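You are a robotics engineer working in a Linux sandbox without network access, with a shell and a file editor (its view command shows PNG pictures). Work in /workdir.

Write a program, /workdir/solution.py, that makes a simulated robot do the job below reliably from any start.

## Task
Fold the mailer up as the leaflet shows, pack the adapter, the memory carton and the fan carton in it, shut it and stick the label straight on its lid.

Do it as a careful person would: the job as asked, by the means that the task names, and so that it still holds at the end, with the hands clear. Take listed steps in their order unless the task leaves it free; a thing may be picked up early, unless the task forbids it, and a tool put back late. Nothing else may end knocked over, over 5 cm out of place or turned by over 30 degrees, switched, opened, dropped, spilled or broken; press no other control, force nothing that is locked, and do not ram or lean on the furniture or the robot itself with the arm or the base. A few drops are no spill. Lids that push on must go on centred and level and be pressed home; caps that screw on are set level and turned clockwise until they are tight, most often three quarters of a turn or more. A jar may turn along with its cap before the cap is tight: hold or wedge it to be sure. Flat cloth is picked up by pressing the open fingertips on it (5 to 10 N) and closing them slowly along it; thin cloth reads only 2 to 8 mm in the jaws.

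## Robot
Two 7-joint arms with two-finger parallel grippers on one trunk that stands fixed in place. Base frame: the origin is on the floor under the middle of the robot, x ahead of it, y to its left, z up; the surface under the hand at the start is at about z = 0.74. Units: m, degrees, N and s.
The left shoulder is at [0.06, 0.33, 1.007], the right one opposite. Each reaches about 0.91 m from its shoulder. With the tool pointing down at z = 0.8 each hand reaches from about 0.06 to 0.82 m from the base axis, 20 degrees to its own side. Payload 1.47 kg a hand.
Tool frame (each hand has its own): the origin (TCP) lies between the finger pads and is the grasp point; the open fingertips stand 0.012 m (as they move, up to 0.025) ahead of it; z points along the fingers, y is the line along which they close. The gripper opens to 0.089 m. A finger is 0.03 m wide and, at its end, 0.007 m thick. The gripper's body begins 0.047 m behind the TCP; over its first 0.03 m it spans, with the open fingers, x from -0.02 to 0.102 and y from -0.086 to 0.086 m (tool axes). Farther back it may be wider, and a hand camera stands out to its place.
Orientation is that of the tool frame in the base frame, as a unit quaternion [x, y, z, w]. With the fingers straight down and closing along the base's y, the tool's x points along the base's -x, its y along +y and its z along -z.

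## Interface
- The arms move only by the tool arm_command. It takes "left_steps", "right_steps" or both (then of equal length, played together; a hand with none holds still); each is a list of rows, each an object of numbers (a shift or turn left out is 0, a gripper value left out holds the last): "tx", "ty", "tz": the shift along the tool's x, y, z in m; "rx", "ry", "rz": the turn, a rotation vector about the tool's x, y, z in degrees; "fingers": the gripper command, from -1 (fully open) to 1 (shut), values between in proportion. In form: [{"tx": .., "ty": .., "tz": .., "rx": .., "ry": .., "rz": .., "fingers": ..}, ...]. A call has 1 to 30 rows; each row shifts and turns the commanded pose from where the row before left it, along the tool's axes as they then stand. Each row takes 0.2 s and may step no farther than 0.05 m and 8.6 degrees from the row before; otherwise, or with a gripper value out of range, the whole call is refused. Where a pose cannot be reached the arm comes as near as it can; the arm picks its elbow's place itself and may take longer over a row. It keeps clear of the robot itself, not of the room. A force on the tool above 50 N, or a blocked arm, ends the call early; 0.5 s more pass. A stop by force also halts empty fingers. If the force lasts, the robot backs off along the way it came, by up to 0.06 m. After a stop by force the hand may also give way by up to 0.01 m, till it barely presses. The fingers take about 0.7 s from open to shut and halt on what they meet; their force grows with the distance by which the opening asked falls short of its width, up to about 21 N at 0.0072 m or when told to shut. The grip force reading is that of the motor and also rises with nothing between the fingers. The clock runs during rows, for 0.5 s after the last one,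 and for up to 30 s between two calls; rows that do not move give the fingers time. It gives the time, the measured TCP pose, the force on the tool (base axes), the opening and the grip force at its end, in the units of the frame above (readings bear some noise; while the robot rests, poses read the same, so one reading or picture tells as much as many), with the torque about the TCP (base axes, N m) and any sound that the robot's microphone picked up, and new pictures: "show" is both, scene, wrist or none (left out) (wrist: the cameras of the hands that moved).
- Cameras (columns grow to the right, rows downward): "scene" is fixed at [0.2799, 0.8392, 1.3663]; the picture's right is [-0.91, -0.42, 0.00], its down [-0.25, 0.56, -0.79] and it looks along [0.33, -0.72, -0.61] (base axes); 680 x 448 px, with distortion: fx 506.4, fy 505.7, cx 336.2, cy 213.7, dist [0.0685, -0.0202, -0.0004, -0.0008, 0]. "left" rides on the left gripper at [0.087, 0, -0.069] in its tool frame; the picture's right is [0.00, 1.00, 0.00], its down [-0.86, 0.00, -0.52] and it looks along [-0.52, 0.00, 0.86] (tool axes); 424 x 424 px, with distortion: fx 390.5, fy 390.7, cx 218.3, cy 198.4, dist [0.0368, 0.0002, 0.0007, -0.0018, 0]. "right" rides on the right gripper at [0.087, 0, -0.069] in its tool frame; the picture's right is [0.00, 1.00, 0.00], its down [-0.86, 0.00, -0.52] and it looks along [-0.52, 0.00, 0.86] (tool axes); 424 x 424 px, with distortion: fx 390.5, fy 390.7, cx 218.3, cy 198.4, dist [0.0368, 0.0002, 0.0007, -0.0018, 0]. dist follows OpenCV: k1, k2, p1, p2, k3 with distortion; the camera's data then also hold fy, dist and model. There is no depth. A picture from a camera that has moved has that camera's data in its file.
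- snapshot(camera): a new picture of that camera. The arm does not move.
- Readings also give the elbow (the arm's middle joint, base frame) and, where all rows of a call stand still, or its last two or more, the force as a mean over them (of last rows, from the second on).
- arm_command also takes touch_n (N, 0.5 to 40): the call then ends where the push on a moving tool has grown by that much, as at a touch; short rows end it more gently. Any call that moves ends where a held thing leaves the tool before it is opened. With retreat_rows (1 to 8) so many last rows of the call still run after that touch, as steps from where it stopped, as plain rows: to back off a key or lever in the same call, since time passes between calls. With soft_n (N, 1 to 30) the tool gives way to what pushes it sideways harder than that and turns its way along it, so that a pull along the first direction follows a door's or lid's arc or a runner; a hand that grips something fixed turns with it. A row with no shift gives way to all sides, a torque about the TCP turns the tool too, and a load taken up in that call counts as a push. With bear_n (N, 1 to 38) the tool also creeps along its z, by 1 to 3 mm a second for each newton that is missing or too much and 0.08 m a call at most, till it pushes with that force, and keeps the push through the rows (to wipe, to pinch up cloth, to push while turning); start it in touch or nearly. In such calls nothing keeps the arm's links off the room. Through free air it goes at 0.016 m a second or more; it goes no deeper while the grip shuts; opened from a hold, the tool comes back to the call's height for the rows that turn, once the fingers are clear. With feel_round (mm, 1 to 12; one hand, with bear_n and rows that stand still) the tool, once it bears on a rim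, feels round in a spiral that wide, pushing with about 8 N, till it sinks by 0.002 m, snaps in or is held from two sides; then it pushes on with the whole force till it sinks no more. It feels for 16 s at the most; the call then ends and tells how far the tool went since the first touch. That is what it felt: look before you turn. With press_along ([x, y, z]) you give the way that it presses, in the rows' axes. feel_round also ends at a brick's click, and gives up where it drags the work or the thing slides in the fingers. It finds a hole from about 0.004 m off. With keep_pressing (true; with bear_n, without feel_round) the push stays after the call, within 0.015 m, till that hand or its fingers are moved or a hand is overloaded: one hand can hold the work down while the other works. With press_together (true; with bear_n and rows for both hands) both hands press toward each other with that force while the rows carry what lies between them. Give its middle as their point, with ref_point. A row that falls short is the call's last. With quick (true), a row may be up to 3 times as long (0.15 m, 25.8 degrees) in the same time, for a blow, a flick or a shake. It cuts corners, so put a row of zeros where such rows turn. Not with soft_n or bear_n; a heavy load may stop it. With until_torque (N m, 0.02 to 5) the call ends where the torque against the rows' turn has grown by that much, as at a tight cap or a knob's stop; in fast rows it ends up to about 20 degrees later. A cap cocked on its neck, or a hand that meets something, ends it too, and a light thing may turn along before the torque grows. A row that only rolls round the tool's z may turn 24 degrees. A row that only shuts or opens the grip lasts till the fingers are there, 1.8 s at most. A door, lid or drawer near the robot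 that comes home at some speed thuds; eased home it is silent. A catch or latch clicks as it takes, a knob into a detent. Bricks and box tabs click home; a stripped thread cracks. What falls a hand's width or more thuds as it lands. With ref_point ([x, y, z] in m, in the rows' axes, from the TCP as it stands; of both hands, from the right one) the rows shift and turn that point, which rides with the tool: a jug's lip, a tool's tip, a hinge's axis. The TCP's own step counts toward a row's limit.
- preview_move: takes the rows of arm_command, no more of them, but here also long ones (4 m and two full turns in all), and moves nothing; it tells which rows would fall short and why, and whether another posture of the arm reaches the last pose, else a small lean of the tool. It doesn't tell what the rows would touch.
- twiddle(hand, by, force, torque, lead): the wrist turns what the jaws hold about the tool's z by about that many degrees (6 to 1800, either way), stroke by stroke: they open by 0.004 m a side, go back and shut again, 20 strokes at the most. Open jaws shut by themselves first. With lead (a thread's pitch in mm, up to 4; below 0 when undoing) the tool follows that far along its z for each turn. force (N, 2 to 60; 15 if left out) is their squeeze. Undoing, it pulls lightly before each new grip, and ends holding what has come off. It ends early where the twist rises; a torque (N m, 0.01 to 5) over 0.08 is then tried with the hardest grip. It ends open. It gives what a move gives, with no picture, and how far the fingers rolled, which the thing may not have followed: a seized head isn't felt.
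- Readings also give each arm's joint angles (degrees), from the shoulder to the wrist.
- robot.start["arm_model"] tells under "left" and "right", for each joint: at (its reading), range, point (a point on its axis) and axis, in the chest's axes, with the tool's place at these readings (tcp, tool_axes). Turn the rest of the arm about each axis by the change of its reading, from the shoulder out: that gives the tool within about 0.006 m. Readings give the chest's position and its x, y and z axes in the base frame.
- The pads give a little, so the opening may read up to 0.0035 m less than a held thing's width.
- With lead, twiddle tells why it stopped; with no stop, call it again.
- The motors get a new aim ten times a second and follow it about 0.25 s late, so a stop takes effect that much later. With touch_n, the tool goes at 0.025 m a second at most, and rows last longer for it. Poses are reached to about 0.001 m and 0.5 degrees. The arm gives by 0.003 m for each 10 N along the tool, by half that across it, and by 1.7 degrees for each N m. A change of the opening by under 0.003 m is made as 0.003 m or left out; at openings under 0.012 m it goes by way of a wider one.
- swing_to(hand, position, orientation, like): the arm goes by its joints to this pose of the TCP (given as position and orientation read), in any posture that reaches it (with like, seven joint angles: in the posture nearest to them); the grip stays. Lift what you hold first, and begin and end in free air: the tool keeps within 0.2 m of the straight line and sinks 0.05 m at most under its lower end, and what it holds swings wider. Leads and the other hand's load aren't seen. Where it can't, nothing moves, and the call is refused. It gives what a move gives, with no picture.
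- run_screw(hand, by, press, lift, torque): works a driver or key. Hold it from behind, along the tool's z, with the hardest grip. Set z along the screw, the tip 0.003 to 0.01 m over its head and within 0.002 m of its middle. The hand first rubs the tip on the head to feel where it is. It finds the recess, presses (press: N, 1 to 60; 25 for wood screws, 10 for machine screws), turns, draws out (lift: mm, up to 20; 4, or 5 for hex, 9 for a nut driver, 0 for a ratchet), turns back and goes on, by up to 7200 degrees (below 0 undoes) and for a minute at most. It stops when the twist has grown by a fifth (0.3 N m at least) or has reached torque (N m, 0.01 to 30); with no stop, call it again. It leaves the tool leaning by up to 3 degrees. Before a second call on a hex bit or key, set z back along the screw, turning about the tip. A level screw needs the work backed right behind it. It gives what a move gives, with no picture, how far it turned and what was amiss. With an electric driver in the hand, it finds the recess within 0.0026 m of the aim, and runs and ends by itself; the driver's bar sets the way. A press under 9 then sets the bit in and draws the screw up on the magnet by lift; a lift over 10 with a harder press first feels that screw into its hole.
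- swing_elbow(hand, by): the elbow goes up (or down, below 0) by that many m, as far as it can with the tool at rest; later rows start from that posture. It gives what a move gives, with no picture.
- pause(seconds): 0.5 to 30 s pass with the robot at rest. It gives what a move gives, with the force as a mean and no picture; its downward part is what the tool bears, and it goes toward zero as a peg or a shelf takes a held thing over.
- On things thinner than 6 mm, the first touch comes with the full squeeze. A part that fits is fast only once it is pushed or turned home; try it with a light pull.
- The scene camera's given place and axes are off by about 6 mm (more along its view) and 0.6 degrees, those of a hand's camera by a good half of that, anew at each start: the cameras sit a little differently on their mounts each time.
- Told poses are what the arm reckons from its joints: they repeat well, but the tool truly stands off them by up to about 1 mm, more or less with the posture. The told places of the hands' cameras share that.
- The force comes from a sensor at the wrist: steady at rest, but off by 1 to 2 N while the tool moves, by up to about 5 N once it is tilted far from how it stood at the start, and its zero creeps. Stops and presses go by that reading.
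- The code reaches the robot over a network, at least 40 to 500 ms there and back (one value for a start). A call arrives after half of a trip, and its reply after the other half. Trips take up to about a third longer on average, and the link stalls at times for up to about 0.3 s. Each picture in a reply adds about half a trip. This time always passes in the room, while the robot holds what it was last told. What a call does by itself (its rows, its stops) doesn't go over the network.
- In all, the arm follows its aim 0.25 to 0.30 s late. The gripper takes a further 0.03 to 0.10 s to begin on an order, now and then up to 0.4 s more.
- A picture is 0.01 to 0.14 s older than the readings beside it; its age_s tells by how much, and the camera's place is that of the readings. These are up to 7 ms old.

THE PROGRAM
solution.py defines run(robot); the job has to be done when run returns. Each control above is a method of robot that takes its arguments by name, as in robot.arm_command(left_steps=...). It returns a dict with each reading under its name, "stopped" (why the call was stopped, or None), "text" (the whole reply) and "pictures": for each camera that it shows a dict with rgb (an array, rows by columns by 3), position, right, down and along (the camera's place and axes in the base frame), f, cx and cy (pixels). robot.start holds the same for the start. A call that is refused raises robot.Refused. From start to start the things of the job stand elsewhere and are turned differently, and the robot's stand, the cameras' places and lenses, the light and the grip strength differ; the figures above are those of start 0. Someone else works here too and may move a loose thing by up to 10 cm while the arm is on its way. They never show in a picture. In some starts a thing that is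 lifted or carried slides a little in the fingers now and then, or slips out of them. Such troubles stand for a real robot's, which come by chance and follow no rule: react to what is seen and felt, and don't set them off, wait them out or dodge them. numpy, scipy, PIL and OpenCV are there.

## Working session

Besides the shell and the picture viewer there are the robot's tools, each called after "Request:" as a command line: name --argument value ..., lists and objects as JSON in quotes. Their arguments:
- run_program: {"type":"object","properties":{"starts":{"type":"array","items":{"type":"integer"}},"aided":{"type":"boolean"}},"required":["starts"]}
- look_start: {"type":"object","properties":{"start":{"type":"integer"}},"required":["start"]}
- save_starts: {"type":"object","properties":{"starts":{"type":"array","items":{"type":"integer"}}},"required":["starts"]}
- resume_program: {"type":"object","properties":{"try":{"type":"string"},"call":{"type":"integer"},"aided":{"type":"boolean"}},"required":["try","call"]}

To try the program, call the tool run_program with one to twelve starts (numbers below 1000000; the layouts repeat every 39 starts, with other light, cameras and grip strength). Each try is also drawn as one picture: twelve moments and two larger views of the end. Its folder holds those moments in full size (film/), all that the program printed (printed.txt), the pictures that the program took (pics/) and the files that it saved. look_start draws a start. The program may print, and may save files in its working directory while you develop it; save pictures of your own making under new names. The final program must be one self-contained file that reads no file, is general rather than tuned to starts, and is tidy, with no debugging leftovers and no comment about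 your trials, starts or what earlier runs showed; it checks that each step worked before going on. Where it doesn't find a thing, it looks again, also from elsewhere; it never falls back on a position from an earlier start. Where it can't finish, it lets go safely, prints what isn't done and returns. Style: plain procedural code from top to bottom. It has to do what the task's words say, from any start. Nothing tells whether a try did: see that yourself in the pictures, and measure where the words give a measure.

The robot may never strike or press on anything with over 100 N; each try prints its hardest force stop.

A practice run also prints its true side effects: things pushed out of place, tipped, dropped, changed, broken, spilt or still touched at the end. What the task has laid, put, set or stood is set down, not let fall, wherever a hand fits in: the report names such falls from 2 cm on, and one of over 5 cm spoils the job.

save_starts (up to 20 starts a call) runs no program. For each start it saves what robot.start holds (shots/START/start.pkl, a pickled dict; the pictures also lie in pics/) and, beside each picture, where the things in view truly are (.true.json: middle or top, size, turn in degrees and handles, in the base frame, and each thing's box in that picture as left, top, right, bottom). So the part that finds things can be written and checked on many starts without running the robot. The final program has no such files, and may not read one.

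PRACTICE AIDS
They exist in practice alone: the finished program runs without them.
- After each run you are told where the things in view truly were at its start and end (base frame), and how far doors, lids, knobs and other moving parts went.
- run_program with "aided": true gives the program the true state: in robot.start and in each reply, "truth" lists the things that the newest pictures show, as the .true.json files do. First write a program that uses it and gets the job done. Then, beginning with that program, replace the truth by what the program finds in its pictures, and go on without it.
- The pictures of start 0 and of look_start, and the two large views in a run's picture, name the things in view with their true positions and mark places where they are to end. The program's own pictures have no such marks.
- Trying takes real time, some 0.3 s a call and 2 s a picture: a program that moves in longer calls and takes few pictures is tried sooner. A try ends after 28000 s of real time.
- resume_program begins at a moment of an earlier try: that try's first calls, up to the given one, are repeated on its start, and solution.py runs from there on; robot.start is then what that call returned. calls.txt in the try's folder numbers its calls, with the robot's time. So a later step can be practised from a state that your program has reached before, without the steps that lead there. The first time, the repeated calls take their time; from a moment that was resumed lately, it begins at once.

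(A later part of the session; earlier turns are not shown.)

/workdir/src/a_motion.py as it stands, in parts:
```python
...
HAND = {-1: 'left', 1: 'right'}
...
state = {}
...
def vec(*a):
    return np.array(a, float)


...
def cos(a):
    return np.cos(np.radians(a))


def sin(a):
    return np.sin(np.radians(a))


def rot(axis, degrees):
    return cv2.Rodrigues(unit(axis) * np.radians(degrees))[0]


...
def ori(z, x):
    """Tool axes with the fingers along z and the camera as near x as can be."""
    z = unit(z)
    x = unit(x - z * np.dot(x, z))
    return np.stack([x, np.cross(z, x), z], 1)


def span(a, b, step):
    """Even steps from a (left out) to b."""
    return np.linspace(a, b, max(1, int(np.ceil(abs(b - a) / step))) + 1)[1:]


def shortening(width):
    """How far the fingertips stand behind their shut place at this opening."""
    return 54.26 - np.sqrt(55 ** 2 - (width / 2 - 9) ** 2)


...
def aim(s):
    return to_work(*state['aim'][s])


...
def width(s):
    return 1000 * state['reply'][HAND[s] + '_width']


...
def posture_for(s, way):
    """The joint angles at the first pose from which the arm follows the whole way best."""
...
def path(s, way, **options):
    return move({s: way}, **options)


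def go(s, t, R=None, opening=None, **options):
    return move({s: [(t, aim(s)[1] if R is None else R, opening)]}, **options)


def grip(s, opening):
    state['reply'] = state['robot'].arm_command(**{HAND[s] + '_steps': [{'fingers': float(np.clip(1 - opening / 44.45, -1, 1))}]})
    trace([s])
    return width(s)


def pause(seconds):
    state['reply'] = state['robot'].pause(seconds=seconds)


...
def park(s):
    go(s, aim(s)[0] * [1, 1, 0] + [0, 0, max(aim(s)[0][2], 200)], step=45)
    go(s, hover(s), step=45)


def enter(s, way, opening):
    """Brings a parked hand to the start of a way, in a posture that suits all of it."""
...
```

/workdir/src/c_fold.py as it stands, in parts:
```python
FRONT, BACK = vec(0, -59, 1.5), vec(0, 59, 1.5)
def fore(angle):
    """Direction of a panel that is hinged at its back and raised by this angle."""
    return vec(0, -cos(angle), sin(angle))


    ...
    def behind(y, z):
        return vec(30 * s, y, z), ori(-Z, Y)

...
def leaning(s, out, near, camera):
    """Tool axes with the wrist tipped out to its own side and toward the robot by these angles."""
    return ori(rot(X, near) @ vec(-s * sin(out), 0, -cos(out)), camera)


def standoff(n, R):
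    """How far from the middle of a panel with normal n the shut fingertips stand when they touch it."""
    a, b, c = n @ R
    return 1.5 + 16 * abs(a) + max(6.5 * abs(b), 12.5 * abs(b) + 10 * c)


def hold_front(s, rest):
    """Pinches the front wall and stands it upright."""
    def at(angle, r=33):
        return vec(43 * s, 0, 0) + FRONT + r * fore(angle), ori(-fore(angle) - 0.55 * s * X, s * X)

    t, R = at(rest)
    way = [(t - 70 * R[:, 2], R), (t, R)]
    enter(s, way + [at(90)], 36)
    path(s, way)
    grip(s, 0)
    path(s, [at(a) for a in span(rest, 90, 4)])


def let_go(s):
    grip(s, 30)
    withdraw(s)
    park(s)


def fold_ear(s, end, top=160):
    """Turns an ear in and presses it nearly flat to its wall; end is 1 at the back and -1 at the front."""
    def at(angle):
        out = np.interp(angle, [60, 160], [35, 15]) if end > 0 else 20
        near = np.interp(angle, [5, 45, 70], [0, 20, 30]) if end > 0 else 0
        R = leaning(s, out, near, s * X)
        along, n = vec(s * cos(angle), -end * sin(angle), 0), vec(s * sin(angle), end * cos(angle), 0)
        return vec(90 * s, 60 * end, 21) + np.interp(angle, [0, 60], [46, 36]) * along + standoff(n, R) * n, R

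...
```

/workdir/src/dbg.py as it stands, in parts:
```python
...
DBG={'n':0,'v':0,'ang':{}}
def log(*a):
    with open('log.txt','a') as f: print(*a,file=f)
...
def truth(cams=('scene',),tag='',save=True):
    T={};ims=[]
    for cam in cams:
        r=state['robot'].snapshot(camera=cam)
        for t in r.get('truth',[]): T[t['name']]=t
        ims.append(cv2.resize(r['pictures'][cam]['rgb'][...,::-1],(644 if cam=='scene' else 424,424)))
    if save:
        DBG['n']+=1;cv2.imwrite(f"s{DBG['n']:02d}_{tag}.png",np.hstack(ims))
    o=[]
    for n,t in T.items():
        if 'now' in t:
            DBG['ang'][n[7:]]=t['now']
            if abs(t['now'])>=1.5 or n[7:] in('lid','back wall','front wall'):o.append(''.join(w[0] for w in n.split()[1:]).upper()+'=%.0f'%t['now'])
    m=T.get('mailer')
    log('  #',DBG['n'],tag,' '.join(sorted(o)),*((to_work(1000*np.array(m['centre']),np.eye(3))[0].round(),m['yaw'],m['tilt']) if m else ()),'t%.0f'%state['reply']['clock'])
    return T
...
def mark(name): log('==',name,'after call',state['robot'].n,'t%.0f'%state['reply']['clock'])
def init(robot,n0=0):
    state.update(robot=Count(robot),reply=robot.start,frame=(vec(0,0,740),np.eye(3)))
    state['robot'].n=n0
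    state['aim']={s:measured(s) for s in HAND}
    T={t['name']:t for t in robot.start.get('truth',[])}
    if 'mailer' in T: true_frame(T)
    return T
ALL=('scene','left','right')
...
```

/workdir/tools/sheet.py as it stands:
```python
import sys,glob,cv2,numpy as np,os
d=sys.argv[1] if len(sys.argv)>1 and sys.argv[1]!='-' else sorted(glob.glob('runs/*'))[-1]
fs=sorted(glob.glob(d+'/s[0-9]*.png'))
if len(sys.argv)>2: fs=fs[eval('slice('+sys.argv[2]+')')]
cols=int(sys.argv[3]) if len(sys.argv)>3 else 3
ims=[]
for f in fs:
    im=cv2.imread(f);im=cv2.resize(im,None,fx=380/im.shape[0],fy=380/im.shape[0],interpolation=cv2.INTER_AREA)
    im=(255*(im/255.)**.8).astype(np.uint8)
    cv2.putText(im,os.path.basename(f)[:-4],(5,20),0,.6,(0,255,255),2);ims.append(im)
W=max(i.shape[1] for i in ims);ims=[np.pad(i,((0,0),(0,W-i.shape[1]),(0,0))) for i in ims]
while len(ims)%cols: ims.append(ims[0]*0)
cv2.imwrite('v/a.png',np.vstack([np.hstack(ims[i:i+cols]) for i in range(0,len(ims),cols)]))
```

Request:
resume_program --try "041_start6" --call 232 --aided true

```text
start 6: the program ran to its end; ended at 384 s after 17 calls; force stops 0; side effects: none; picture: runs/043_start6/film.png
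truly, at the start (base frame, m): mailer middle [0.421, 0.153, 0.741], turned -80.0 degrees; adapter middle [0.408, 0.443, 0.758], turned 98.0 degrees; mailer inside top [0.425, 0.154, 0.743], turned -80.0 degrees; memory carton middle [0.483, 0.454, 0.754], turned 98.0 degrees; fan carton middle [0.564, 0.465, 0.755], turned 98.0 degrees; label middle [0.695, -0.173, 0.815], turned -103.0 degrees; mailer right outer wall middle [0.442, 0.03, 0.741], turned to -0.0 degrees (shut 90.0, open 0.0); mailer right wall top middle [0.448, -0.005, 0.741], turned to 0.0 degrees (shut 90.0, open 0.0); mailer right inner wall middle [0.453, -0.038, 0.741], turned to 0.0 degrees (shut 90.0, open 0.0); mailer right back ear middle [0.528, 0.054, 0.741], turned to 0.0 degrees (shut 90.0, open 0.0); mailer right front ear middle [0.352, 0.023, 0.741], turned to -0.0 degrees (shut 90.0, open 0.0); mailer back wall middle [0.51, 0.168, 0.741], turned to -0.0 degrees (shut 90.0, open 0.0); mailer right lid wing middle [0.616, 0.08, 0.741], turned to 0.0 degrees (shut 90.0, open 0.0); mailer front wall middle [0.332, 0.138, 0.741], turned to -0.0 degrees (shut 90.0, open 0.0); mailer lid middle [0.597, 0.183, 0.741], turned to -0.0 degrees (shut 90.0, open 0.0); grey work tray middle [0.489, 0.454, 0.744], turned 98.0 degrees
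truly, at the end (base frame, m): mailer middle [0.491, 0.076, 0.741], turned -90.0 degrees; adapter middle [0.493, 0.127, 0.755], turned 0.0 degrees; mailer inside top [0.495, 0.076, 0.743], turned -90.0 degrees; memory carton middle [0.493, 0.085, 0.751], turned 0.0 degrees; fan carton middle [0.491, 0.036, 0.752], turned 0.0 degrees; label middle [0.695, -0.173, 0.815], turned -103.0 degrees; mailer left lid wing middle [0.55, 0.182, 0.863], turned to 0.3 degrees (shut 90.0, open 0.0); mailer left wall top middle [0.491, 0.167, 0.804], turned to 91.4 degrees (shut 90.0, open 0.0); mailer right lid wing middle [0.55, -0.029, 0.863], turned to 0.6 degrees (shut 90.0, open 0.0); mailer lid middle [0.55, 0.076, 0.862], turned to 0.0 degrees (shut 90.0, open 0.0); mailer left outer wall middle [0.491, 0.17, 0.773], turned to 89.6 degrees (shut 90.0, open 0.0); mailer left inner wall middle [0.491, 0.163, 0.773], turned to 88.0 degrees (shut 90.0, open 0.0); mailer left back ear middle [0.524, 0.167, 0.772], turned to 89.5 degrees (shut 90.0, open 0.0); mailer right wall top middle [0.49, -0.014, 0.805], turned to 85.6 degrees (shut 90.0, open 0.0); grey work tray middle [0.489, 0.454, 0.744], turned 98.0 degrees; blue plug middle [0.503, -0.432, 0.744], turned 10.0 degrees
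truly, parts that move: mailer right outer wall turns from 90 (shut) to 0 (open) degrees: -0 at the start, -0 to 89.6 on the way, 89.6 at the end; mailer right wall top turns from 90 (shut) to 0 (open) degrees: 0 at the start, 0 to 85.6 on the way, 85.6 at the end; mailer right inner wall turns from 90 (shut) to 0 (open) degrees: 0 at the start, 0 to 94 on the way, 93.7 at the end; mailer right back ear turns from 90 (shut) to 0 (open) degrees: 0 at the start, 0 to 0 on the way, 0 at the end; mailer right front ear turns from 90 (shut) to 0 (open) degrees: -0 at the start, -0 to 89.5 on the way, 89.5 at the end; mailer back wall turns from 90 (shut) to 0 (open) degrees: -0 at the start, -0 to 89.7 on the way, 89.7 at the end; mailer right lid wing turns from 90 (shut) to 0 (open) degrees: 0 at the start, 0 to 0.6 on the way, 0.6 at the end; mailer front wall turns from 90 (shut) to 0 (open) degrees: -0 at the start, -0 to 90 on the way, 90 at the end
```

```bash
cd /workdir; ./lg
```

```text
enter -1 cost 0.9 [3.3 -17 -0.2 118.4 -0.1 78.6 -78.9]
grip 53.5 8.4
grip 53.5 8.2 [0.4 0.4 0 ]
 # 1 in BW=90 FW=90 L=0 LFE=90 LIW=88 LWT=91 RIW=94 RWT=86 [3 -0 1] -90.0 0 t378
 # 2 done BW=90 FW=90 L=0 LIW=88 LOW=90 LWT=91 RWT=86 [3 -0 1] -90.0 0 t381
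 adapter [-48 2 27] yaw 90 tilt 0
 memory carton [-6 2 20] yaw 90 tilt 0
 fan carton [43 -0 21] yaw 90 tilt 0
 label [252 204 76] yaw -13 tilt 0
== fan carton after call 244 t381
 # 3 packed L=0 LBE=90 LIW=88 LOW=90 LWT=91 RWT=86 [3 -0 1] -90.0 0 t384
== packed after call 249 t384
```

```bash
cd /workdir; cat > src/e_lid.py <<'E'


LID = vec(0, 59, 64.3)


def ahead(angle):
    """Direction of a panel that has tipped forward from upright by this angle."""
    return fore(90 - angle)


def bend_flap(s, top=130):
    """Pinches the end of the tuck flap and rolls it well over."""
    def way_for(sign):
        return [(LID + 114.7 * Z + 42 * ahead(a) + 64 * s * X, ori(-s * X, sign * ahead(a))) for a in np.r_[0, span(0, top, 6)]]

    way = min((way_for(sign) for sign in (1, -1)), key=lambda w: posture_for(s, w)[0])
    t, R = way[0]
    enter(s, [(t + 70 * s * X, R)] + way, 50)
    go(s, t)
    grip(s, 0)
    log('w', width(s))
    path(s, way)
    pause(3)
    truth(ALL, 'flap')
    path(s, way[:12:-1])
    grip(s, 24)
    go(s, aim(s)[0] + 100 * s * X)
    park(s)


def bend_wing(s, top=125):
    """Pushes a wing of the lid round from behind."""
    R = leaning(s, 30, 0, s * X)

    def at(angle):
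        along, n = vec(s * cos(angle), -sin(angle), 0), vec(s * sin(angle), cos(angle), 0)
        return vec(82 * s, 59, 100) + 34 * along + standoff(n, R) * n, R

    t = at(0)[0] + 25 * Y
    way = [(t + [90 * s, 0, 80], R), (t, R)] + [at(a) for a in np.r_[0, span(0, top, 6)]]
    enter(s, way, 0)
    path(s, way)
    pause(3)
    truth(ALL, 'wing')
    path(s, [at(a) for a in span(top, 70, 10)])
    go(s, aim(s)[0] + [70 * s, 0, 50])
    park(s)
E
python3 - <<'E'
s=open('/workdir/src/c_fold.py').read()
s=s.replace("def hold_front(s, rest):","def hold_front(s, rest, low=33):").replace("def at(angle, r=33):\n        return vec(43 * s, 0, 0) + FRONT + r * fore","def at(angle):\n        return vec(43 * s, 0, 0) + FRONT + low * fore")
open('/workdir/src/c_fold.py','w').write(s)
E
cat > r1.py <<'E'
def run(robot):
    init(robot,249);state['frame']=(vec(491,76,740),rot(Z,-90))
    try:
        hold_front(1,90,43)
        bend_flap(-1);truth(ALL,'rest',False);mark('flap')
        bend_wing(-1);truth(ALL,'rest',False);mark('wing')
        let_go(1);hold_front(-1,90,43)
        bend_wing(1);let_go(-1);truth(ALL,'rest');mark('wing')
    except Trouble as e: log('TROUBLE',e)
E
./mk r1.py
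```

```text
(no output)
```

Request:
resume_program --try "043_start6" --call 249 --aided true

```text
start 6: the program ran to its end; ended at 474 s after 63 calls; force stops 0; side effects: none; picture: runs/044_start6/film.png
truly, at the start (base frame, m): mailer middle [0.421, 0.153, 0.741], turned -80.0 degrees; adapter middle [0.408, 0.443, 0.758], turned 98.0 degrees; mailer inside top [0.425, 0.154, 0.743], turned -80.0 degrees; memory carton middle [0.483, 0.454, 0.754], turned 98.0 degrees; fan carton middle [0.564, 0.465, 0.755], turned 98.0 degrees; label middle [0.695, -0.173, 0.815], turned -103.0 degrees; mailer right outer wall middle [0.442, 0.03, 0.741], turned to -0.0 degrees (shut 90.0, open 0.0); mailer right wall top middle [0.448, -0.005, 0.741], turned to 0.0 degrees (shut 90.0, open 0.0); mailer right inner wall middle [0.453, -0.038, 0.741], turned to 0.0 degrees (shut 90.0, open 0.0); mailer right back ear middle [0.528, 0.054, 0.741], turned to 0.0 degrees (shut 90.0, open 0.0); mailer right front ear middle [0.352, 0.023, 0.741], turned to -0.0 degrees (shut 90.0, open 0.0); mailer back wall middle [0.51, 0.168, 0.741], turned to -0.0 degrees (shut 90.0, open 0.0); mailer right lid wing middle [0.616, 0.08, 0.741], turned to 0.0 degrees (shut 90.0, open 0.0); mailer front wall middle [0.332, 0.138, 0.741], turned to -0.0 degrees (shut 90.0, open 0.0); mailer lid middle [0.597, 0.183, 0.741], turned to -0.0 degrees (shut 90.0, open 0.0); grey work tray middle [0.489, 0.454, 0.744], turned 98.0 degrees
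truly, at the end (base frame, m): mailer middle [0.49, 0.077, 0.741], turned -90.0 degrees; adapter middle [0.493, 0.128, 0.755], turned 0.0 degrees; mailer inside top [0.494, 0.077, 0.743], turned -90.0 degrees; memory carton middle [0.492, 0.085, 0.751], turned 0.0 degrees; fan carton middle [0.491, 0.036, 0.752], turned 0.0 degrees; label middle [0.695, -0.173, 0.815], turned -103.0 degrees; mailer left lid wing middle [0.527, 0.167, 0.863], turned to 68.6 degrees (shut 90.0, open 0.0); mailer right lid wing middle [0.527, -0.014, 0.863], turned to 68.5 degrees (shut 90.0, open 0.0); mailer tuck flap middle [0.522, 0.077, 0.927], turned to 73.8 degrees (shut 90.0, open 0.0); mailer left wall top middle [0.49, 0.167, 0.804], turned to 91.4 degrees (shut 90.0, open 0.0); mailer right wall top middle [0.49, -0.013, 0.805], turned to 85.6 degrees (shut 90.0, open 0.0); mailer left outer wall middle [0.49, 0.17, 0.773], turned to 89.6 degrees (shut 90.0, open 0.0); mailer left front ear middle [0.457, 0.167, 0.772], turned to 89.5 degrees (shut 90.0, open 0.0); mailer right outer wall middle [0.49, -0.017, 0.773], turned to 89.6 degrees (shut 90.0, open 0.0); mailer right front ear middle [0.458, -0.013, 0.772], turned to 89.5 degrees (shut 90.0, open 0.0); mailer lid middle [0.549, 0.077, 0.862], turned to -0.3 degrees (shut 90.0, open 0.0)
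truly, parts that move: mailer right outer wall turns from 90 (shut) to 0 (open) degrees: -0 at the start, -0 to 89.6 on the way, 89.6 at the end; mailer right wall top turns from 90 (shut) to 0 (open) degrees: 0 at the start, 0 to 85.6 on the way, 85.6 at the end; mailer right inner wall turns from 90 (shut) to 0 (open) degrees: 0 at the start, 0 to 94 on the way, 93.7 at the end; mailer right back ear turns from 90 (shut) to 0 (open) degrees: 0 at the start, 0 to 89.5 on the way, 89.5 at the end; mailer right front ear turns from 90 (shut) to 0 (open) degrees: -0 at the start, -0 to 89.5 on the way, 89.5 at the end; mailer back wall turns from 90 (shut) to 0 (open) degrees: -0 at the start, -0 to 91.1 on the way, 90.2 at the end; mailer right lid wing turns from 90 (shut) to 0 (open) degrees: 0 at the start, 0 to 121.3 on the way, 68.5 at the end; mailer front wall turns from 90 (shut) to 0 (open) degrees: -0 at the start, -0 to 90.4 on the way, 90.1 at the end
```

```bash
cd /workdir; ./lg | sed -E 's/ (LIW|RIW|LOW|ROW|LWT|RWT|LBE|RBE|LFE|RFE)=[0-9-]+//g'; python3 tools/sheet.py - 0,9,1 1
```

```text
enter 1 cost 0.5 [18.5 -16.6 -8.7 123.4 27.7 70 91 ]
enter -1 cost 1.2 [-23 14.3 -13.9 119.7 64.9 117.7 39 ]
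w 2.9
 # 1 flap BW=89 FW=90 L=2 LLW=-17 TF=128 [-1 0 2] -90.0 0 t410
 # 1 rest BW=90 FW=90 L=1 LLW=-6 TF=74 [-1 0 2] -90.0 0 t418
== flap after call 271 t418
enter -1 cost 0.6 [-5.4 -14 -8.8 119.4 27.1 83.1 70.8]
 # 2 wing BW=90 FW=90 L=-0 LLW=121 TF=74 [0 0 2] -90.0 0 t433
 # 2 rest BW=90 FW=90 L=-1 TF=74 [-1 -1 2] -90.0 0 t440
== wing after call 285 t440
enter -1 cost 0.2 [-2.9 -14.4 -10.4 119.4 25.7 82.5 72.1]
enter 1 cost 0.9 [13.5 -16.5 -5 123.6 30.1 70.6 89 ]
 # 3 wing FW=90 L=1 RLW=121 [-2 0 2] -89.0 0 t464
 # 4 rest L=-0 LLW=69 RLW=68 TF=74 [-1 -1 1] -90.0 0 t474
== wing after call 312 t474
```

```bash
cd /workdir; python3 tools/sheet.py - 0,9,3 1
```

```text
(no output)
```

View /workdir/v/a.png

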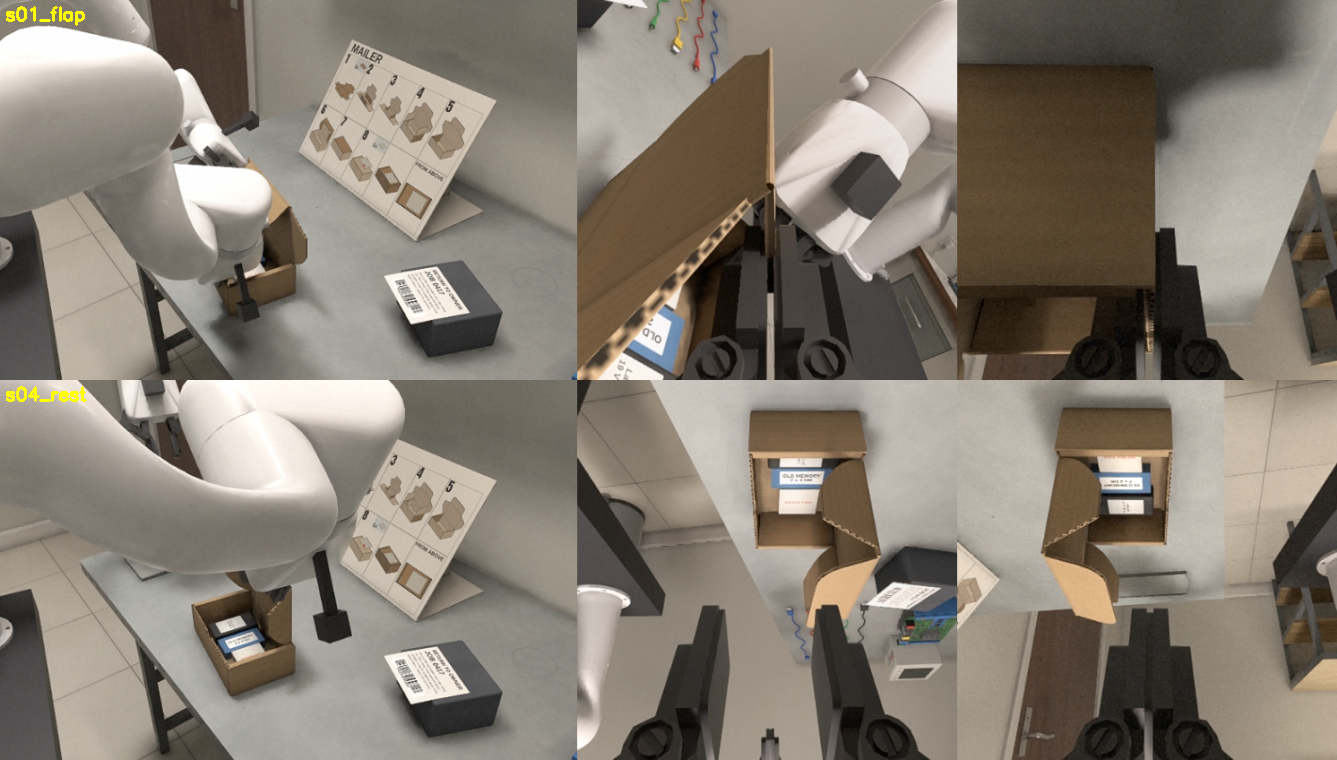

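```bash
cd /workdir; cat >> src/e_lid.py <<'E'


def shut_lid(s):
    """Straddles the lid's front fold, pinches the flap in behind the front wall and presses the lid home."""
    reach = 34

    def at(lid, tilt, opening):
        R = ori(ahead(180 + tilt), s * X)
        rear = LID + (114.7 - reach) * ahead(lid) + 1.5 * ahead(lid - 90)
        return rear + opening / 2 * ahead(90 + tilt) + shortening(opening) * R[:, 2], R, opening

    def pinching(lid, flap):
        return at(lid, lid + flap / 2 - 90, 2 * reach * cos(flap / 2) + 3 * sin(flap / 2) - 1)

    t, R, _ = at(0, 0, 88)
    lead_in = [(t + [0, 12, 90], R), (t + [0, 12, 0], R)]
    tipping = [at(a, 0, 88) for a in np.r_[0, span(0, 50, 5)]] + [at(50, 0, 68)]
    tucking = [pinching(50, a) for a in span(75, 116, 4)] + [pinching(a, 116) for a in span(50, 67, 3)]
    pressing = [at(67, 30, 52), at(69, 15, 58)] + [at(a, 0, 60) for a in span(69, 88, 3)]
    enter(s, lead_in + tipping + tucking + pressing, 88)
    path(s, lead_in + tipping)
    truth(ALL, 'tipped', False)
    path(s, tucking[:11])
    truth(ALL, 'pinched')
    path(s, tucking[11:])
    truth(ALL, 'tucked')
    path(s, pressing)
    truth(ALL, 'pressed', False)
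    go(s, aim(s)[0] - 10 * Z, touch_n=12)
    pause(2)
    truth(ALL, 'home', False)
    go(s, aim(s)[0] + 50 * Z, step=10)
    park(s)
E
python3 - <<'E'
s=open('/workdir/src/dbg.py').read()
s=s.replace("if abs(t['now'])>=1.5 or n[7:] in('lid','back wall','front wall'):","if (abs(t['now'])>=1.5 or n[7:] in('lid','back wall','front wall')) and not(DBG.get('lid') and 'wing' not in n and n.split()[1] in('left','right')):")
open('/workdir/src/dbg.py','w').write(s)
E
cat > r1.py <<'E'
def run(robot):
    init(robot,312);state['frame']=(vec(490,77,740),rot(Z,-90));DBG['lid']=1;DBG['v']=1
    try:
        shut_lid(1);pause(5);truth(ALL,'shut');mark('shut')
    except Trouble as e: log('TROUBLE',e)
E
./mk r1.py
```

```text
(no output)
```

Request:
resume_program --try "044_start6" --call 312 --aided true

```text
start 6: the program ran to its end; ended at 509 s after 30 calls; force stops 1, the hardest at 54 N; side effects: none; picture: runs/045_start6/film.png
truly, at the start (base frame, m): mailer middle [0.421, 0.153, 0.741], turned -80.0 degrees; adapter middle [0.408, 0.443, 0.758], turned 98.0 degrees; mailer inside top [0.425, 0.154, 0.743], turned -80.0 degrees; memory carton middle [0.483, 0.454, 0.754], turned 98.0 degrees; fan carton middle [0.564, 0.465, 0.755], turned 98.0 degrees; label middle [0.695, -0.173, 0.815], turned -103.0 degrees; mailer right outer wall middle [0.442, 0.03, 0.741], turned to -0.0 degrees (shut 90.0, open 0.0); mailer right wall top middle [0.448, -0.005, 0.741], turned to 0.0 degrees (shut 90.0, open 0.0); mailer right inner wall middle [0.453, -0.038, 0.741], turned to 0.0 degrees (shut 90.0, open 0.0); mailer right back ear middle [0.528, 0.054, 0.741], turned to 0.0 degrees (shut 90.0, open 0.0); mailer right front ear middle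 [0.352, 0.023, 0.741], turned to -0.0 degrees (shut 90.0, open 0.0); mailer back wall middle [0.51, 0.168, 0.741], turned to -0.0 degrees (shut 90.0, open 0.0); mailer right lid wing middle [0.616, 0.08, 0.741], turned to 0.0 degrees (shut 90.0, open 0.0); mailer front wall middle [0.332, 0.138, 0.741], turned to -0.0 degrees (shut 90.0, open 0.0); mailer lid middle [0.597, 0.183, 0.741], turned to -0.0 degrees (shut 90.0, open 0.0); grey work tray middle [0.489, 0.454, 0.744], turned 98.0 degrees
truly, at the end (base frame, m): mailer middle [0.421, 0.079, 0.741], turned -90.0 degrees; adapter middle [0.429, 0.131, 0.755], turned -2.0 degrees; mailer inside top [0.425, 0.079, 0.743], turned -90.0 degrees; memory carton middle [0.426, 0.088, 0.751], turned -1.0 degrees; fan carton middle [0.424, 0.037, 0.752], turned 0.0 degrees; label middle [0.695, -0.173, 0.815], turned -103.0 degrees; mailer right lid wing middle [0.456, -0.012, 0.862], turned to 68.2 degrees (shut 90.0, open 0.0); mailer left lid wing middle [0.458, 0.17, 0.862], turned to 68.3 degrees (shut 90.0, open 0.0); mailer tuck flap middle [0.451, 0.079, 0.932], turned to 59.9 degrees (shut 90.0, open 0.0); mailer right wall top middle [0.421, -0.011, 0.805], turned to 85.7 degrees (shut 90.0, open 0.0); mailer left wall top middle [0.422, 0.169, 0.804], turned to 91.3 degrees (shut 90.0, open 0.0); mailer lid middle [0.479, 0.079, 0.862], turned to 3.6 degrees (shut 90.0, open 0.0); mailer right outer wall middle [0.421, -0.014, 0.773], turned to 89.6 degrees (shut 90.0, open 0.0); mailer left outer wall middle [0.422, 0.173, 0.773], turned to 89.6 degrees (shut 90.0, open 0.0); mailer left back ear middle [0.455, 0.169, 0.772], turned to 89.5 degrees (shut 90.0, open 0.0); mailer right inner wall middle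 [0.421, -0.007, 0.774], turned to 93.7 degrees (shut 90.0, open 0.0)
truly, parts that move: mailer right outer wall turns from 90 (shut) to 0 (open) degrees: -0 at the start, -0 to 89.6 on the way, 89.6 at the end; mailer right wall top turns from 90 (shut) to 0 (open) degrees: 0 at the start, 0 to 85.7 on the way, 85.7 at the end; mailer right inner wall turns from 90 (shut) to 0 (open) degrees: 0 at the start, 0 to 93.7 on the way, 93.7 at the end; mailer right back ear turns from 90 (shut) to 0 (open) degrees: 0 at the start, 0 to 0 on the way, 0 at the end; mailer right front ear turns from 90 (shut) to 0 (open) degrees: -0 at the start, -0 to -0 on the way, -0 at the end; mailer back wall turns from 90 (shut) to 0 (open) degrees: -0 at the start, -0 to 91.1 on the way, 89.1 at the end; mailer right lid wing turns from 90 (shut) to 0 (open) degrees: 0 at the start, 0 to 120.9 on the way, 68.2 at the end; mailer front wall turns from 90 (shut) to 0 (open) degrees: -0 at the start, -0 to 90.4 on the way, 90.1 at the end
```

```bash
cd /workdir; ./lg; python3 tools/sheet.py - 0,9,1 1
```

```text
enter 1 cost 3.9 [63.4 -12.4 -34.9 111.5 -7.2 78.8 120.6]
r [-0 29 223] F [0.6 0.5 1 ] w87.6 
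r [-0 -35 112] F [1.1 -0.3 1.1] w68.4 
 # 0 tipped BW=91 FW=90 L=2 LLW=68 RLW=68 TF=84 [-1 -59 1] -90.0 0 t485
r [0 -19 113] e [0.2 1 1.7] F [1.7 0.9 1.6] w63.6 
 # 1 pinched BW=91 FW=90 L=0 LLW=68 RLW=68 TF=98 [-1 -67 1] -90.0 0 t488
r [-2 -25 107] e [-2 4.9 20.5] F [10.2 -4.8 35.7] w64.1 
 # 2 tucked BW=89 FW=90 L=19 LLW=68 RLW=68 TF=104 [-2 -67 3] -91.0 1 t490
r [-5 -35 109] F [-0.3 -0.4 2.1] w64.1 
 STOP stopped in row 13 (right hand): the force on the tool passed its limit at 54 N (the readings are from after the stop); the commanded pose is now the measured one
 # 2 pressed BW=90 FW=90 L=2 LLW=68 RLW=68 TF=98 [-3 -70 1] -90.0 0 t494
r [-6 -31 108] F [0.9 -0.9 2.1] w63.6 
 # 2 home BW=89 L=2 LLW=68 RLW=68 TF=101 [-3 -70 2] -90.0 0 t498
r [-6 -31 134] F [-0 -0.6 0.8] w60.0 
 STOP stopped in row 3 (right hand): the held thing left the tool; the commanded pose is now the measured one
r [-6 -31 200] F [0.5 -0.1 -0.1] w60.0 
r [231 -41 299] F [0.5 -0 -0.5] w60.0 
 # 3 shut L=4 LLW=68 RLW=68 TF=60 [-2 -69 1] -90.0 0 t508
== shut after call 342 t508
```

```bash
cd /workdir; python3 - <<'E'
s=open('/workdir/src/e_lid.py').read()
a=s.index("    t, R, _ = at(0, 0, 88)");b=s.index("    pressing = ")
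s=s[:a]+'''    def on_flap(lid, flap, opening):
        front = LID + 114.7 * ahead(lid) + reach * ahead(lid + flap) + 1.5 * ahead(lid + flap - 90)
        return front + opening / 2 * Y - shortening(opening) * Z, ori(-Z, s * X), opening

    t, R, _ = on_flap(0, 70, 70)
    lead_in = [(t + 70 * Z, R), (t + 10 * Z, R)]
    tipping = [on_flap(a, np.interp(a, [0, 15], [76, 84]), np.interp(a, [35, 50], [70, 58])) for a in np.r_[0, span(0, 50, 3)]]
    tucking = [pinching(50, a) for a in span(80, 116, 4)] + [pinching(a, 116) for a in span(50, 67, 3)]
'''+s[b:]
s=s.replace("pressing, 88)","pressing, 70)").replace("tucking[:11]","tucking[:9]").replace("tucking[11:]","tucking[9:]")
s=s.replace("    path(s, lead_in + tipping)\n","    path(s, lead_in + tipping[:8])\n    truth(ALL, 'half', False)\n    path(s, tipping[8:])\n")
s=s.replace("    path(s, pressing)\n","    path(s, pressing, touch_n=20)\n")
open('/workdir/src/e_lid.py','w').write(s)
E
./mk r1.py
```

```text
(no output)
```

Request:
resume_program --try "044_start6" --call 312 --aided true

```text
start 6: the program ran to its end; ended at 511 s after 34 calls; force stops 0; side effects: none; picture: runs/046_start6/film.png
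truly, at the start (base frame, m): mailer middle [0.421, 0.153, 0.741], turned -80.0 degrees; adapter middle [0.408, 0.443, 0.758], turned 98.0 degrees; mailer inside top [0.425, 0.154, 0.743], turned -80.0 degrees; memory carton middle [0.483, 0.454, 0.754], turned 98.0 degrees; fan carton middle [0.564, 0.465, 0.755], turned 98.0 degrees; label middle [0.695, -0.173, 0.815], turned -103.0 degrees; mailer right outer wall middle [0.442, 0.03, 0.741], turned to -0.0 degrees (shut 90.0, open 0.0); mailer right wall top middle [0.448, -0.005, 0.741], turned to 0.0 degrees (shut 90.0, open 0.0); mailer right inner wall middle [0.453, -0.038, 0.741], turned to 0.0 degrees (shut 90.0, open 0.0); mailer right back ear middle [0.528, 0.054, 0.741], turned to 0.0 degrees (shut 90.0, open 0.0); mailer right front ear middle [0.352, 0.023, 0.741], turned to -0.0 degrees (shut 90.0, open 0.0); mailer back wall middle [0.51, 0.168, 0.741], turned to -0.0 degrees (shut 90.0, open 0.0); mailer right lid wing middle [0.616, 0.08, 0.741], turned to 0.0 degrees (shut 90.0, open 0.0); mailer front wall middle [0.332, 0.138, 0.741], turned to -0.0 degrees (shut 90.0, open 0.0); mailer lid middle [0.597, 0.183, 0.741], turned to -0.0 degrees (shut 90.0, open 0.0); grey work tray middle [0.489, 0.454, 0.744], turned 98.0 degrees
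truly, at the end (base frame, m): mailer middle [0.428, 0.08, 0.741], turned -90.0 degrees; adapter middle [0.433, 0.133, 0.755], turned -2.0 degrees; mailer inside top [0.432, 0.08, 0.743], turned -90.0 degrees; memory carton middle [0.43, 0.089, 0.751], turned -1.0 degrees; fan carton middle [0.428, 0.038, 0.752], turned -1.0 degrees; label middle [0.695, -0.173, 0.815], turned -103.0 degrees; mailer right lid wing middle [0.459, -0.011, 0.86], turned to 67.5 degrees (shut 90.0, open 0.0); mailer left lid wing middle [0.461, 0.171, 0.86], turned to 67.6 degrees (shut 90.0, open 0.0); mailer tuck flap middle [0.45, 0.08, 0.929], turned to 63.9 degrees (shut 90.0, open 0.0); mailer right wall top middle [0.427, -0.01, 0.804], turned to 92.8 degrees (shut 90.0, open 0.0); mailer left wall top middle [0.428, 0.17, 0.804], turned to 92.7 degrees (shut 90.0, open 0.0); mailer lid middle [0.481, 0.079, 0.862], turned to 5.3 degrees (shut 90.0, open 0.0); mailer right outer wall middle [0.427, -0.014, 0.773], turned to 89.6 degrees (shut 90.0, open 0.0); mailer left outer wall middle [0.428, 0.173, 0.773], turned to 89.6 degrees (shut 90.0, open 0.0); mailer left back ear middle [0.461, 0.17, 0.772], turned to 89.5 degrees (shut 90.0, open 0.0); mailer right inner wall middle [0.427, -0.007, 0.773], turned to 86.5 degrees (shut 90.0, open 0.0)
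truly, parts that move: mailer right outer wall turns from 90 (shut) to 0 (open) degrees: -0 at the start, -0 to 89.6 on the way, 89.6 at the end; mailer right wall top turns from 90 (shut) to 0 (open) degrees: 0 at the start, 0 to 92.8 on the way, 92.8 at the end; mailer right inner wall turns from 90 (shut) to 0 (open) degrees: 0 at the start, 0 to 93.7 on the way, 86.5 at the end; mailer right back ear turns from 90 (shut) to 0 (open) degrees: 0 at the start, 0 to 89.5 on the way, 89.5 at the end; mailer right front ear turns from 90 (shut) to 0 (open) degrees: -0 at the start, -0 to 89.5 on the way, 89.5 at the end; mailer back wall turns from 90 (shut) to 0 (open) degrees: -0 at the start, -0 to 91.2 on the way, 90 at the end; mailer right lid wing turns from 90 (shut) to 0 (open) degrees: 0 at the start, 0 to 68.5 on the way, 67.5 at the end; mailer front wall turns from 90 (shut) to 0 (open) degrees: -0 at the start, -0 to 90.1 on the way, 90.1 at the end
```

```bash
cd /workdir; ./lg; python3 tools/sheet.py - 0,9,1 1
```

```text
enter 1 cost 3.6 [63.4 -12.4 -34.9 111.5 -7.2 78.8 120.6]
r [1 63 258] e [0.6 0.6 1.6] F [0.5 -0 0.1] w70.1 
r [-0 21 159] F [0.9 0.3 1.6] w70.1 
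 # 0 half BW=91 FW=90 L=8 LLW=68 RLW=68 TF=95 [0 0 1] -90.0 0 t484
r [-0 -23 116] e [-0.4 2.1 3.5] F [-0.1 2.1 5.7] w59.5 
 # 0 tipped BW=91 FW=90 L=1 LLW=68 RLW=68 TF=92 [-1 -51 1] -90.0 0 t488
r [-0 -19 112] F [1.6 0.7 2.7] w59.3 
 # 1 pinched BW=91 FW=90 L=4 LLW=68 RLW=68 TF=105 [-1 -63 1] -90.0 0 t490
r [-2 -27 101] e [-1.8 2.5 15.1] F [8.5 -5.1 29.5] w60.0 
 # 2 tucked BW=91 FW=90 L=22 LLW=68 RLW=68 TF=114 [-1 -63 1] -90.0 0 t492
r [-5 -38 106] F [-0.4 0.4 2.7] w60.7 
 # 2 pressed BW=91 FW=90 L=8 LLW=68 RLW=68 TF=100 [-4 -60 1] -90.0 0 t496
r [-5 -37 107] F [0.7 -0.5 3.2] w60.7 
 # 2 home BW=90 FW=90 L=9 LLW=68 RLW=68 TF=100 [-4 -60 1] -90.0 0 t500
r [-4 -38 156] F [0.5 0.3 -0.3] w60.0 
r [-4 -38 199] F [0.7 0.4 -0.4] w60.0 
r [230 -40 299] F [0.5 0.1 -0.3] w60.0 
 # 3 shut L=5 LLW=68 RLW=68 TF=64 [-3 -62 1] -90.0 0 t511
== shut after call 346 t511
```

```bash
cd /workdir; python3 - <<'E'
s=open('/workdir/src/e_lid.py').read()
a=s.index("def bend_wing");b=s.index("def shut_lid")
s=s[:a]+'''def bend_wing(s, top=166):
    """Pushes a wing round with one finger and squeezes it toward the lid, which the other finger backs."""
    R = leaning(s, 70, 0, Z)

    def at(angle):
        along, n = vec(s * cos(angle), -sin(angle), 0), vec(s * sin(angle), cos(angle), 0)
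        pad = vec(82 * s, 59, 126) + 36 * along + (1.5 + 16 * abs(n @ R[:, 0])) * n + np.interp(angle, [0, 45, 90], [12.5, 7, 0]) * Y
        opening = max(0, np.interp(angle, [60, 100], [66, 60.5]) - pad[1])
        return pad + opening / 2 * Y + shortening(opening) * R[:, 2], R, opening

    t = at(0)[0] + 25 * Y
    way = [(t + [70 * s, 0, 50], R), (t, R)] + [at(a) for a in np.r_[0, span(0, top, 5)]]
    enter(s, way, 0)
    path(s, way)
    pause(3)
    log('w', width(s), way[-1][2], state['reply'][HAND[s] + '_grasp_force'])
    truth(ALL, 'wing')
    path(s, [at(a) for a in span(top, 75, 10)])
    go(s, aim(s)[0] + [70 * s, 0, 30])
    park(s)


'''+s[b:]
open('/workdir/src/e_lid.py','w').write(s)
E
cat > r1.py <<'E'
def run(robot):
    init(robot,271);state['frame']=(vec(491,76,740),rot(Z,-90));DBG['lid']=1
    try:
        bend_wing(-1);truth(ALL,'rest',False);mark('wing')
        let_go(1);hold_front(-1,90,43)
        bend_wing(1);let_go(-1);T=truth(ALL,'rest',False);mark('wing')
    except Trouble as e: log('TROUBLE',e)
E
./mk r1.py
```

```text
(no output)
```

Request:
resume_program --try "044_start6" --call 271 --aided true

```text
start 6: the program ran to its end; ended at 489 s after 43 calls; force stops 0; side effects: none; picture: runs/047_start6/film.png
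truly, at the start (base frame, m): mailer middle [0.421, 0.153, 0.741], turned -80.0 degrees; adapter middle [0.408, 0.443, 0.758], turned 98.0 degrees; mailer inside top [0.425, 0.154, 0.743], turned -80.0 degrees; memory carton middle [0.483, 0.454, 0.754], turned 98.0 degrees; fan carton middle [0.564, 0.465, 0.755], turned 98.0 degrees; label middle [0.695, -0.173, 0.815], turned -103.0 degrees; mailer right outer wall middle [0.442, 0.03, 0.741], turned to -0.0 degrees (shut 90.0, open 0.0); mailer right wall top middle [0.448, -0.005, 0.741], turned to 0.0 degrees (shut 90.0, open 0.0); mailer right inner wall middle [0.453, -0.038, 0.741], turned to 0.0 degrees (shut 90.0, open 0.0); mailer right back ear middle [0.528, 0.054, 0.741], turned to 0.0 degrees (shut 90.0, open 0.0); mailer right front ear middle [0.352, 0.023, 0.741], turned to -0.0 degrees (shut 90.0, open 0.0); mailer back wall middle [0.51, 0.168, 0.741], turned to -0.0 degrees (shut 90.0, open 0.0); mailer right lid wing middle [0.616, 0.08, 0.741], turned to 0.0 degrees (shut 90.0, open 0.0); mailer front wall middle [0.332, 0.138, 0.741], turned to -0.0 degrees (shut 90.0, open 0.0); mailer lid middle [0.597, 0.183, 0.741], turned to -0.0 degrees (shut 90.0, open 0.0); grey work tray middle [0.489, 0.454, 0.744], turned 98.0 degrees
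truly, at the end (base frame, m): mailer middle [0.49, 0.076, 0.741], turned -90.0 degrees; adapter middle [0.493, 0.127, 0.755], turned -1.0 degrees; mailer inside top [0.494, 0.076, 0.743], turned -90.0 degrees; memory carton middle [0.493, 0.084, 0.751], turned 0.0 degrees; fan carton middle [0.491, 0.036, 0.752], turned 0.0 degrees; label middle [0.695, -0.173, 0.815], turned -103.0 degrees; mailer right lid wing middle [0.527, -0.004, 0.863], turned to 94.4 degrees (shut 90.0, open 0.0); mailer left lid wing middle [0.528, 0.158, 0.863], turned to 90.2 degrees (shut 90.0, open 0.0); mailer tuck flap middle [0.526, 0.076, 0.928], turned to 73.6 degrees (shut 90.0, open 0.0); mailer right wall top middle [0.49, -0.014, 0.805], turned to 85.6 degrees (shut 90.0, open 0.0); mailer left wall top middle [0.491, 0.167, 0.804], turned to 91.3 degrees (shut 90.0, open 0.0); mailer right outer wall middle [0.49, -0.017, 0.773], turned to 89.6 degrees (shut 90.0, open 0.0); mailer right front ear middle [0.457, -0.014, 0.772], turned to 89.5 degrees (shut 90.0, open 0.0); mailer right inner wall middle [0.49, -0.01, 0.774], turned to 93.7 degrees (shut 90.0, open 0.0); mailer left outer wall middle [0.491, 0.17, 0.773], turned to 89.6 degrees (shut 90.0, open 0.0); mailer left front ear middle [0.458, 0.167, 0.772], turned to 89.5 degrees (shut 90.0, open 0.0)
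truly, parts that move: mailer right outer wall turns from 90 (shut) to 0 (open) degrees: -0 at the start, -0 to 89.6 on the way, 89.6 at the end; mailer right wall top turns from 90 (shut) to 0 (open) degrees: 0 at the start, 0 to 85.6 on the way, 85.6 at the end; mailer right inner wall turns from 90 (shut) to 0 (open) degrees: 0 at the start, 0 to 93.7 on the way, 93.7 at the end; mailer right back ear turns from 90 (shut) to 0 (open) degrees: 0 at the start, 0 to 89.5 on the way, 89.5 at the end; mailer right front ear turns from 90 (shut) to 0 (open) degrees: -0 at the start, -0 to 89.5 on the way, 89.5 at the end; mailer back wall turns from 90 (shut) to 0 (open) degrees: -0 at the start, -0 to 91.2 on the way, 89.8 at the end; mailer right lid wing turns from 90 (shut) to 0 (open) degrees: 0 at the start, 0 to 163.9 on the way, 94.4 at the end; mailer front wall turns from 90 (shut) to 0 (open) degrees: -0 at the start, -0 to 90.6 on the way, 90 at the end
```

```bash
cd /workdir; ./lg; python3 tools/sheet.py - 0,9,1 1
```

```text
enter -1 cost 1.3 [-18.9 2.7 -13.8 119.5 55.2 104.7 -132.8]
w 13.700000000000001 12.949181680532881 0.9
 # 1 wing BW=90 FW=90 L=-1 LLW=164 TF=74 [0 0 2] -90.0 0 t436
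 # 1 rest BW=90 FW=90 L=0 TF=74 [0 0 2] -90.0 0 t443
== wing after call 286 t443
enter -1 cost 0.2 [-2.9 -14.4 -10.4 119.4 25.7 82.5 72.1]
enter 1 cost 1.3 [4.2 -8.7 -14.2 133 66.3 85.4 -125.2]
w 13.2 12.949181680532881 1.0
 # 2 wing FW=90 L=-1 LLW=94 RLW=164 TF=74 [-1 0 2] -90.0 0 t478
 # 2 rest L=-1 LLW=90 RLW=94 TF=74 [-0 -1 1] -90.0 0 t489
== wing after call 314 t489
```

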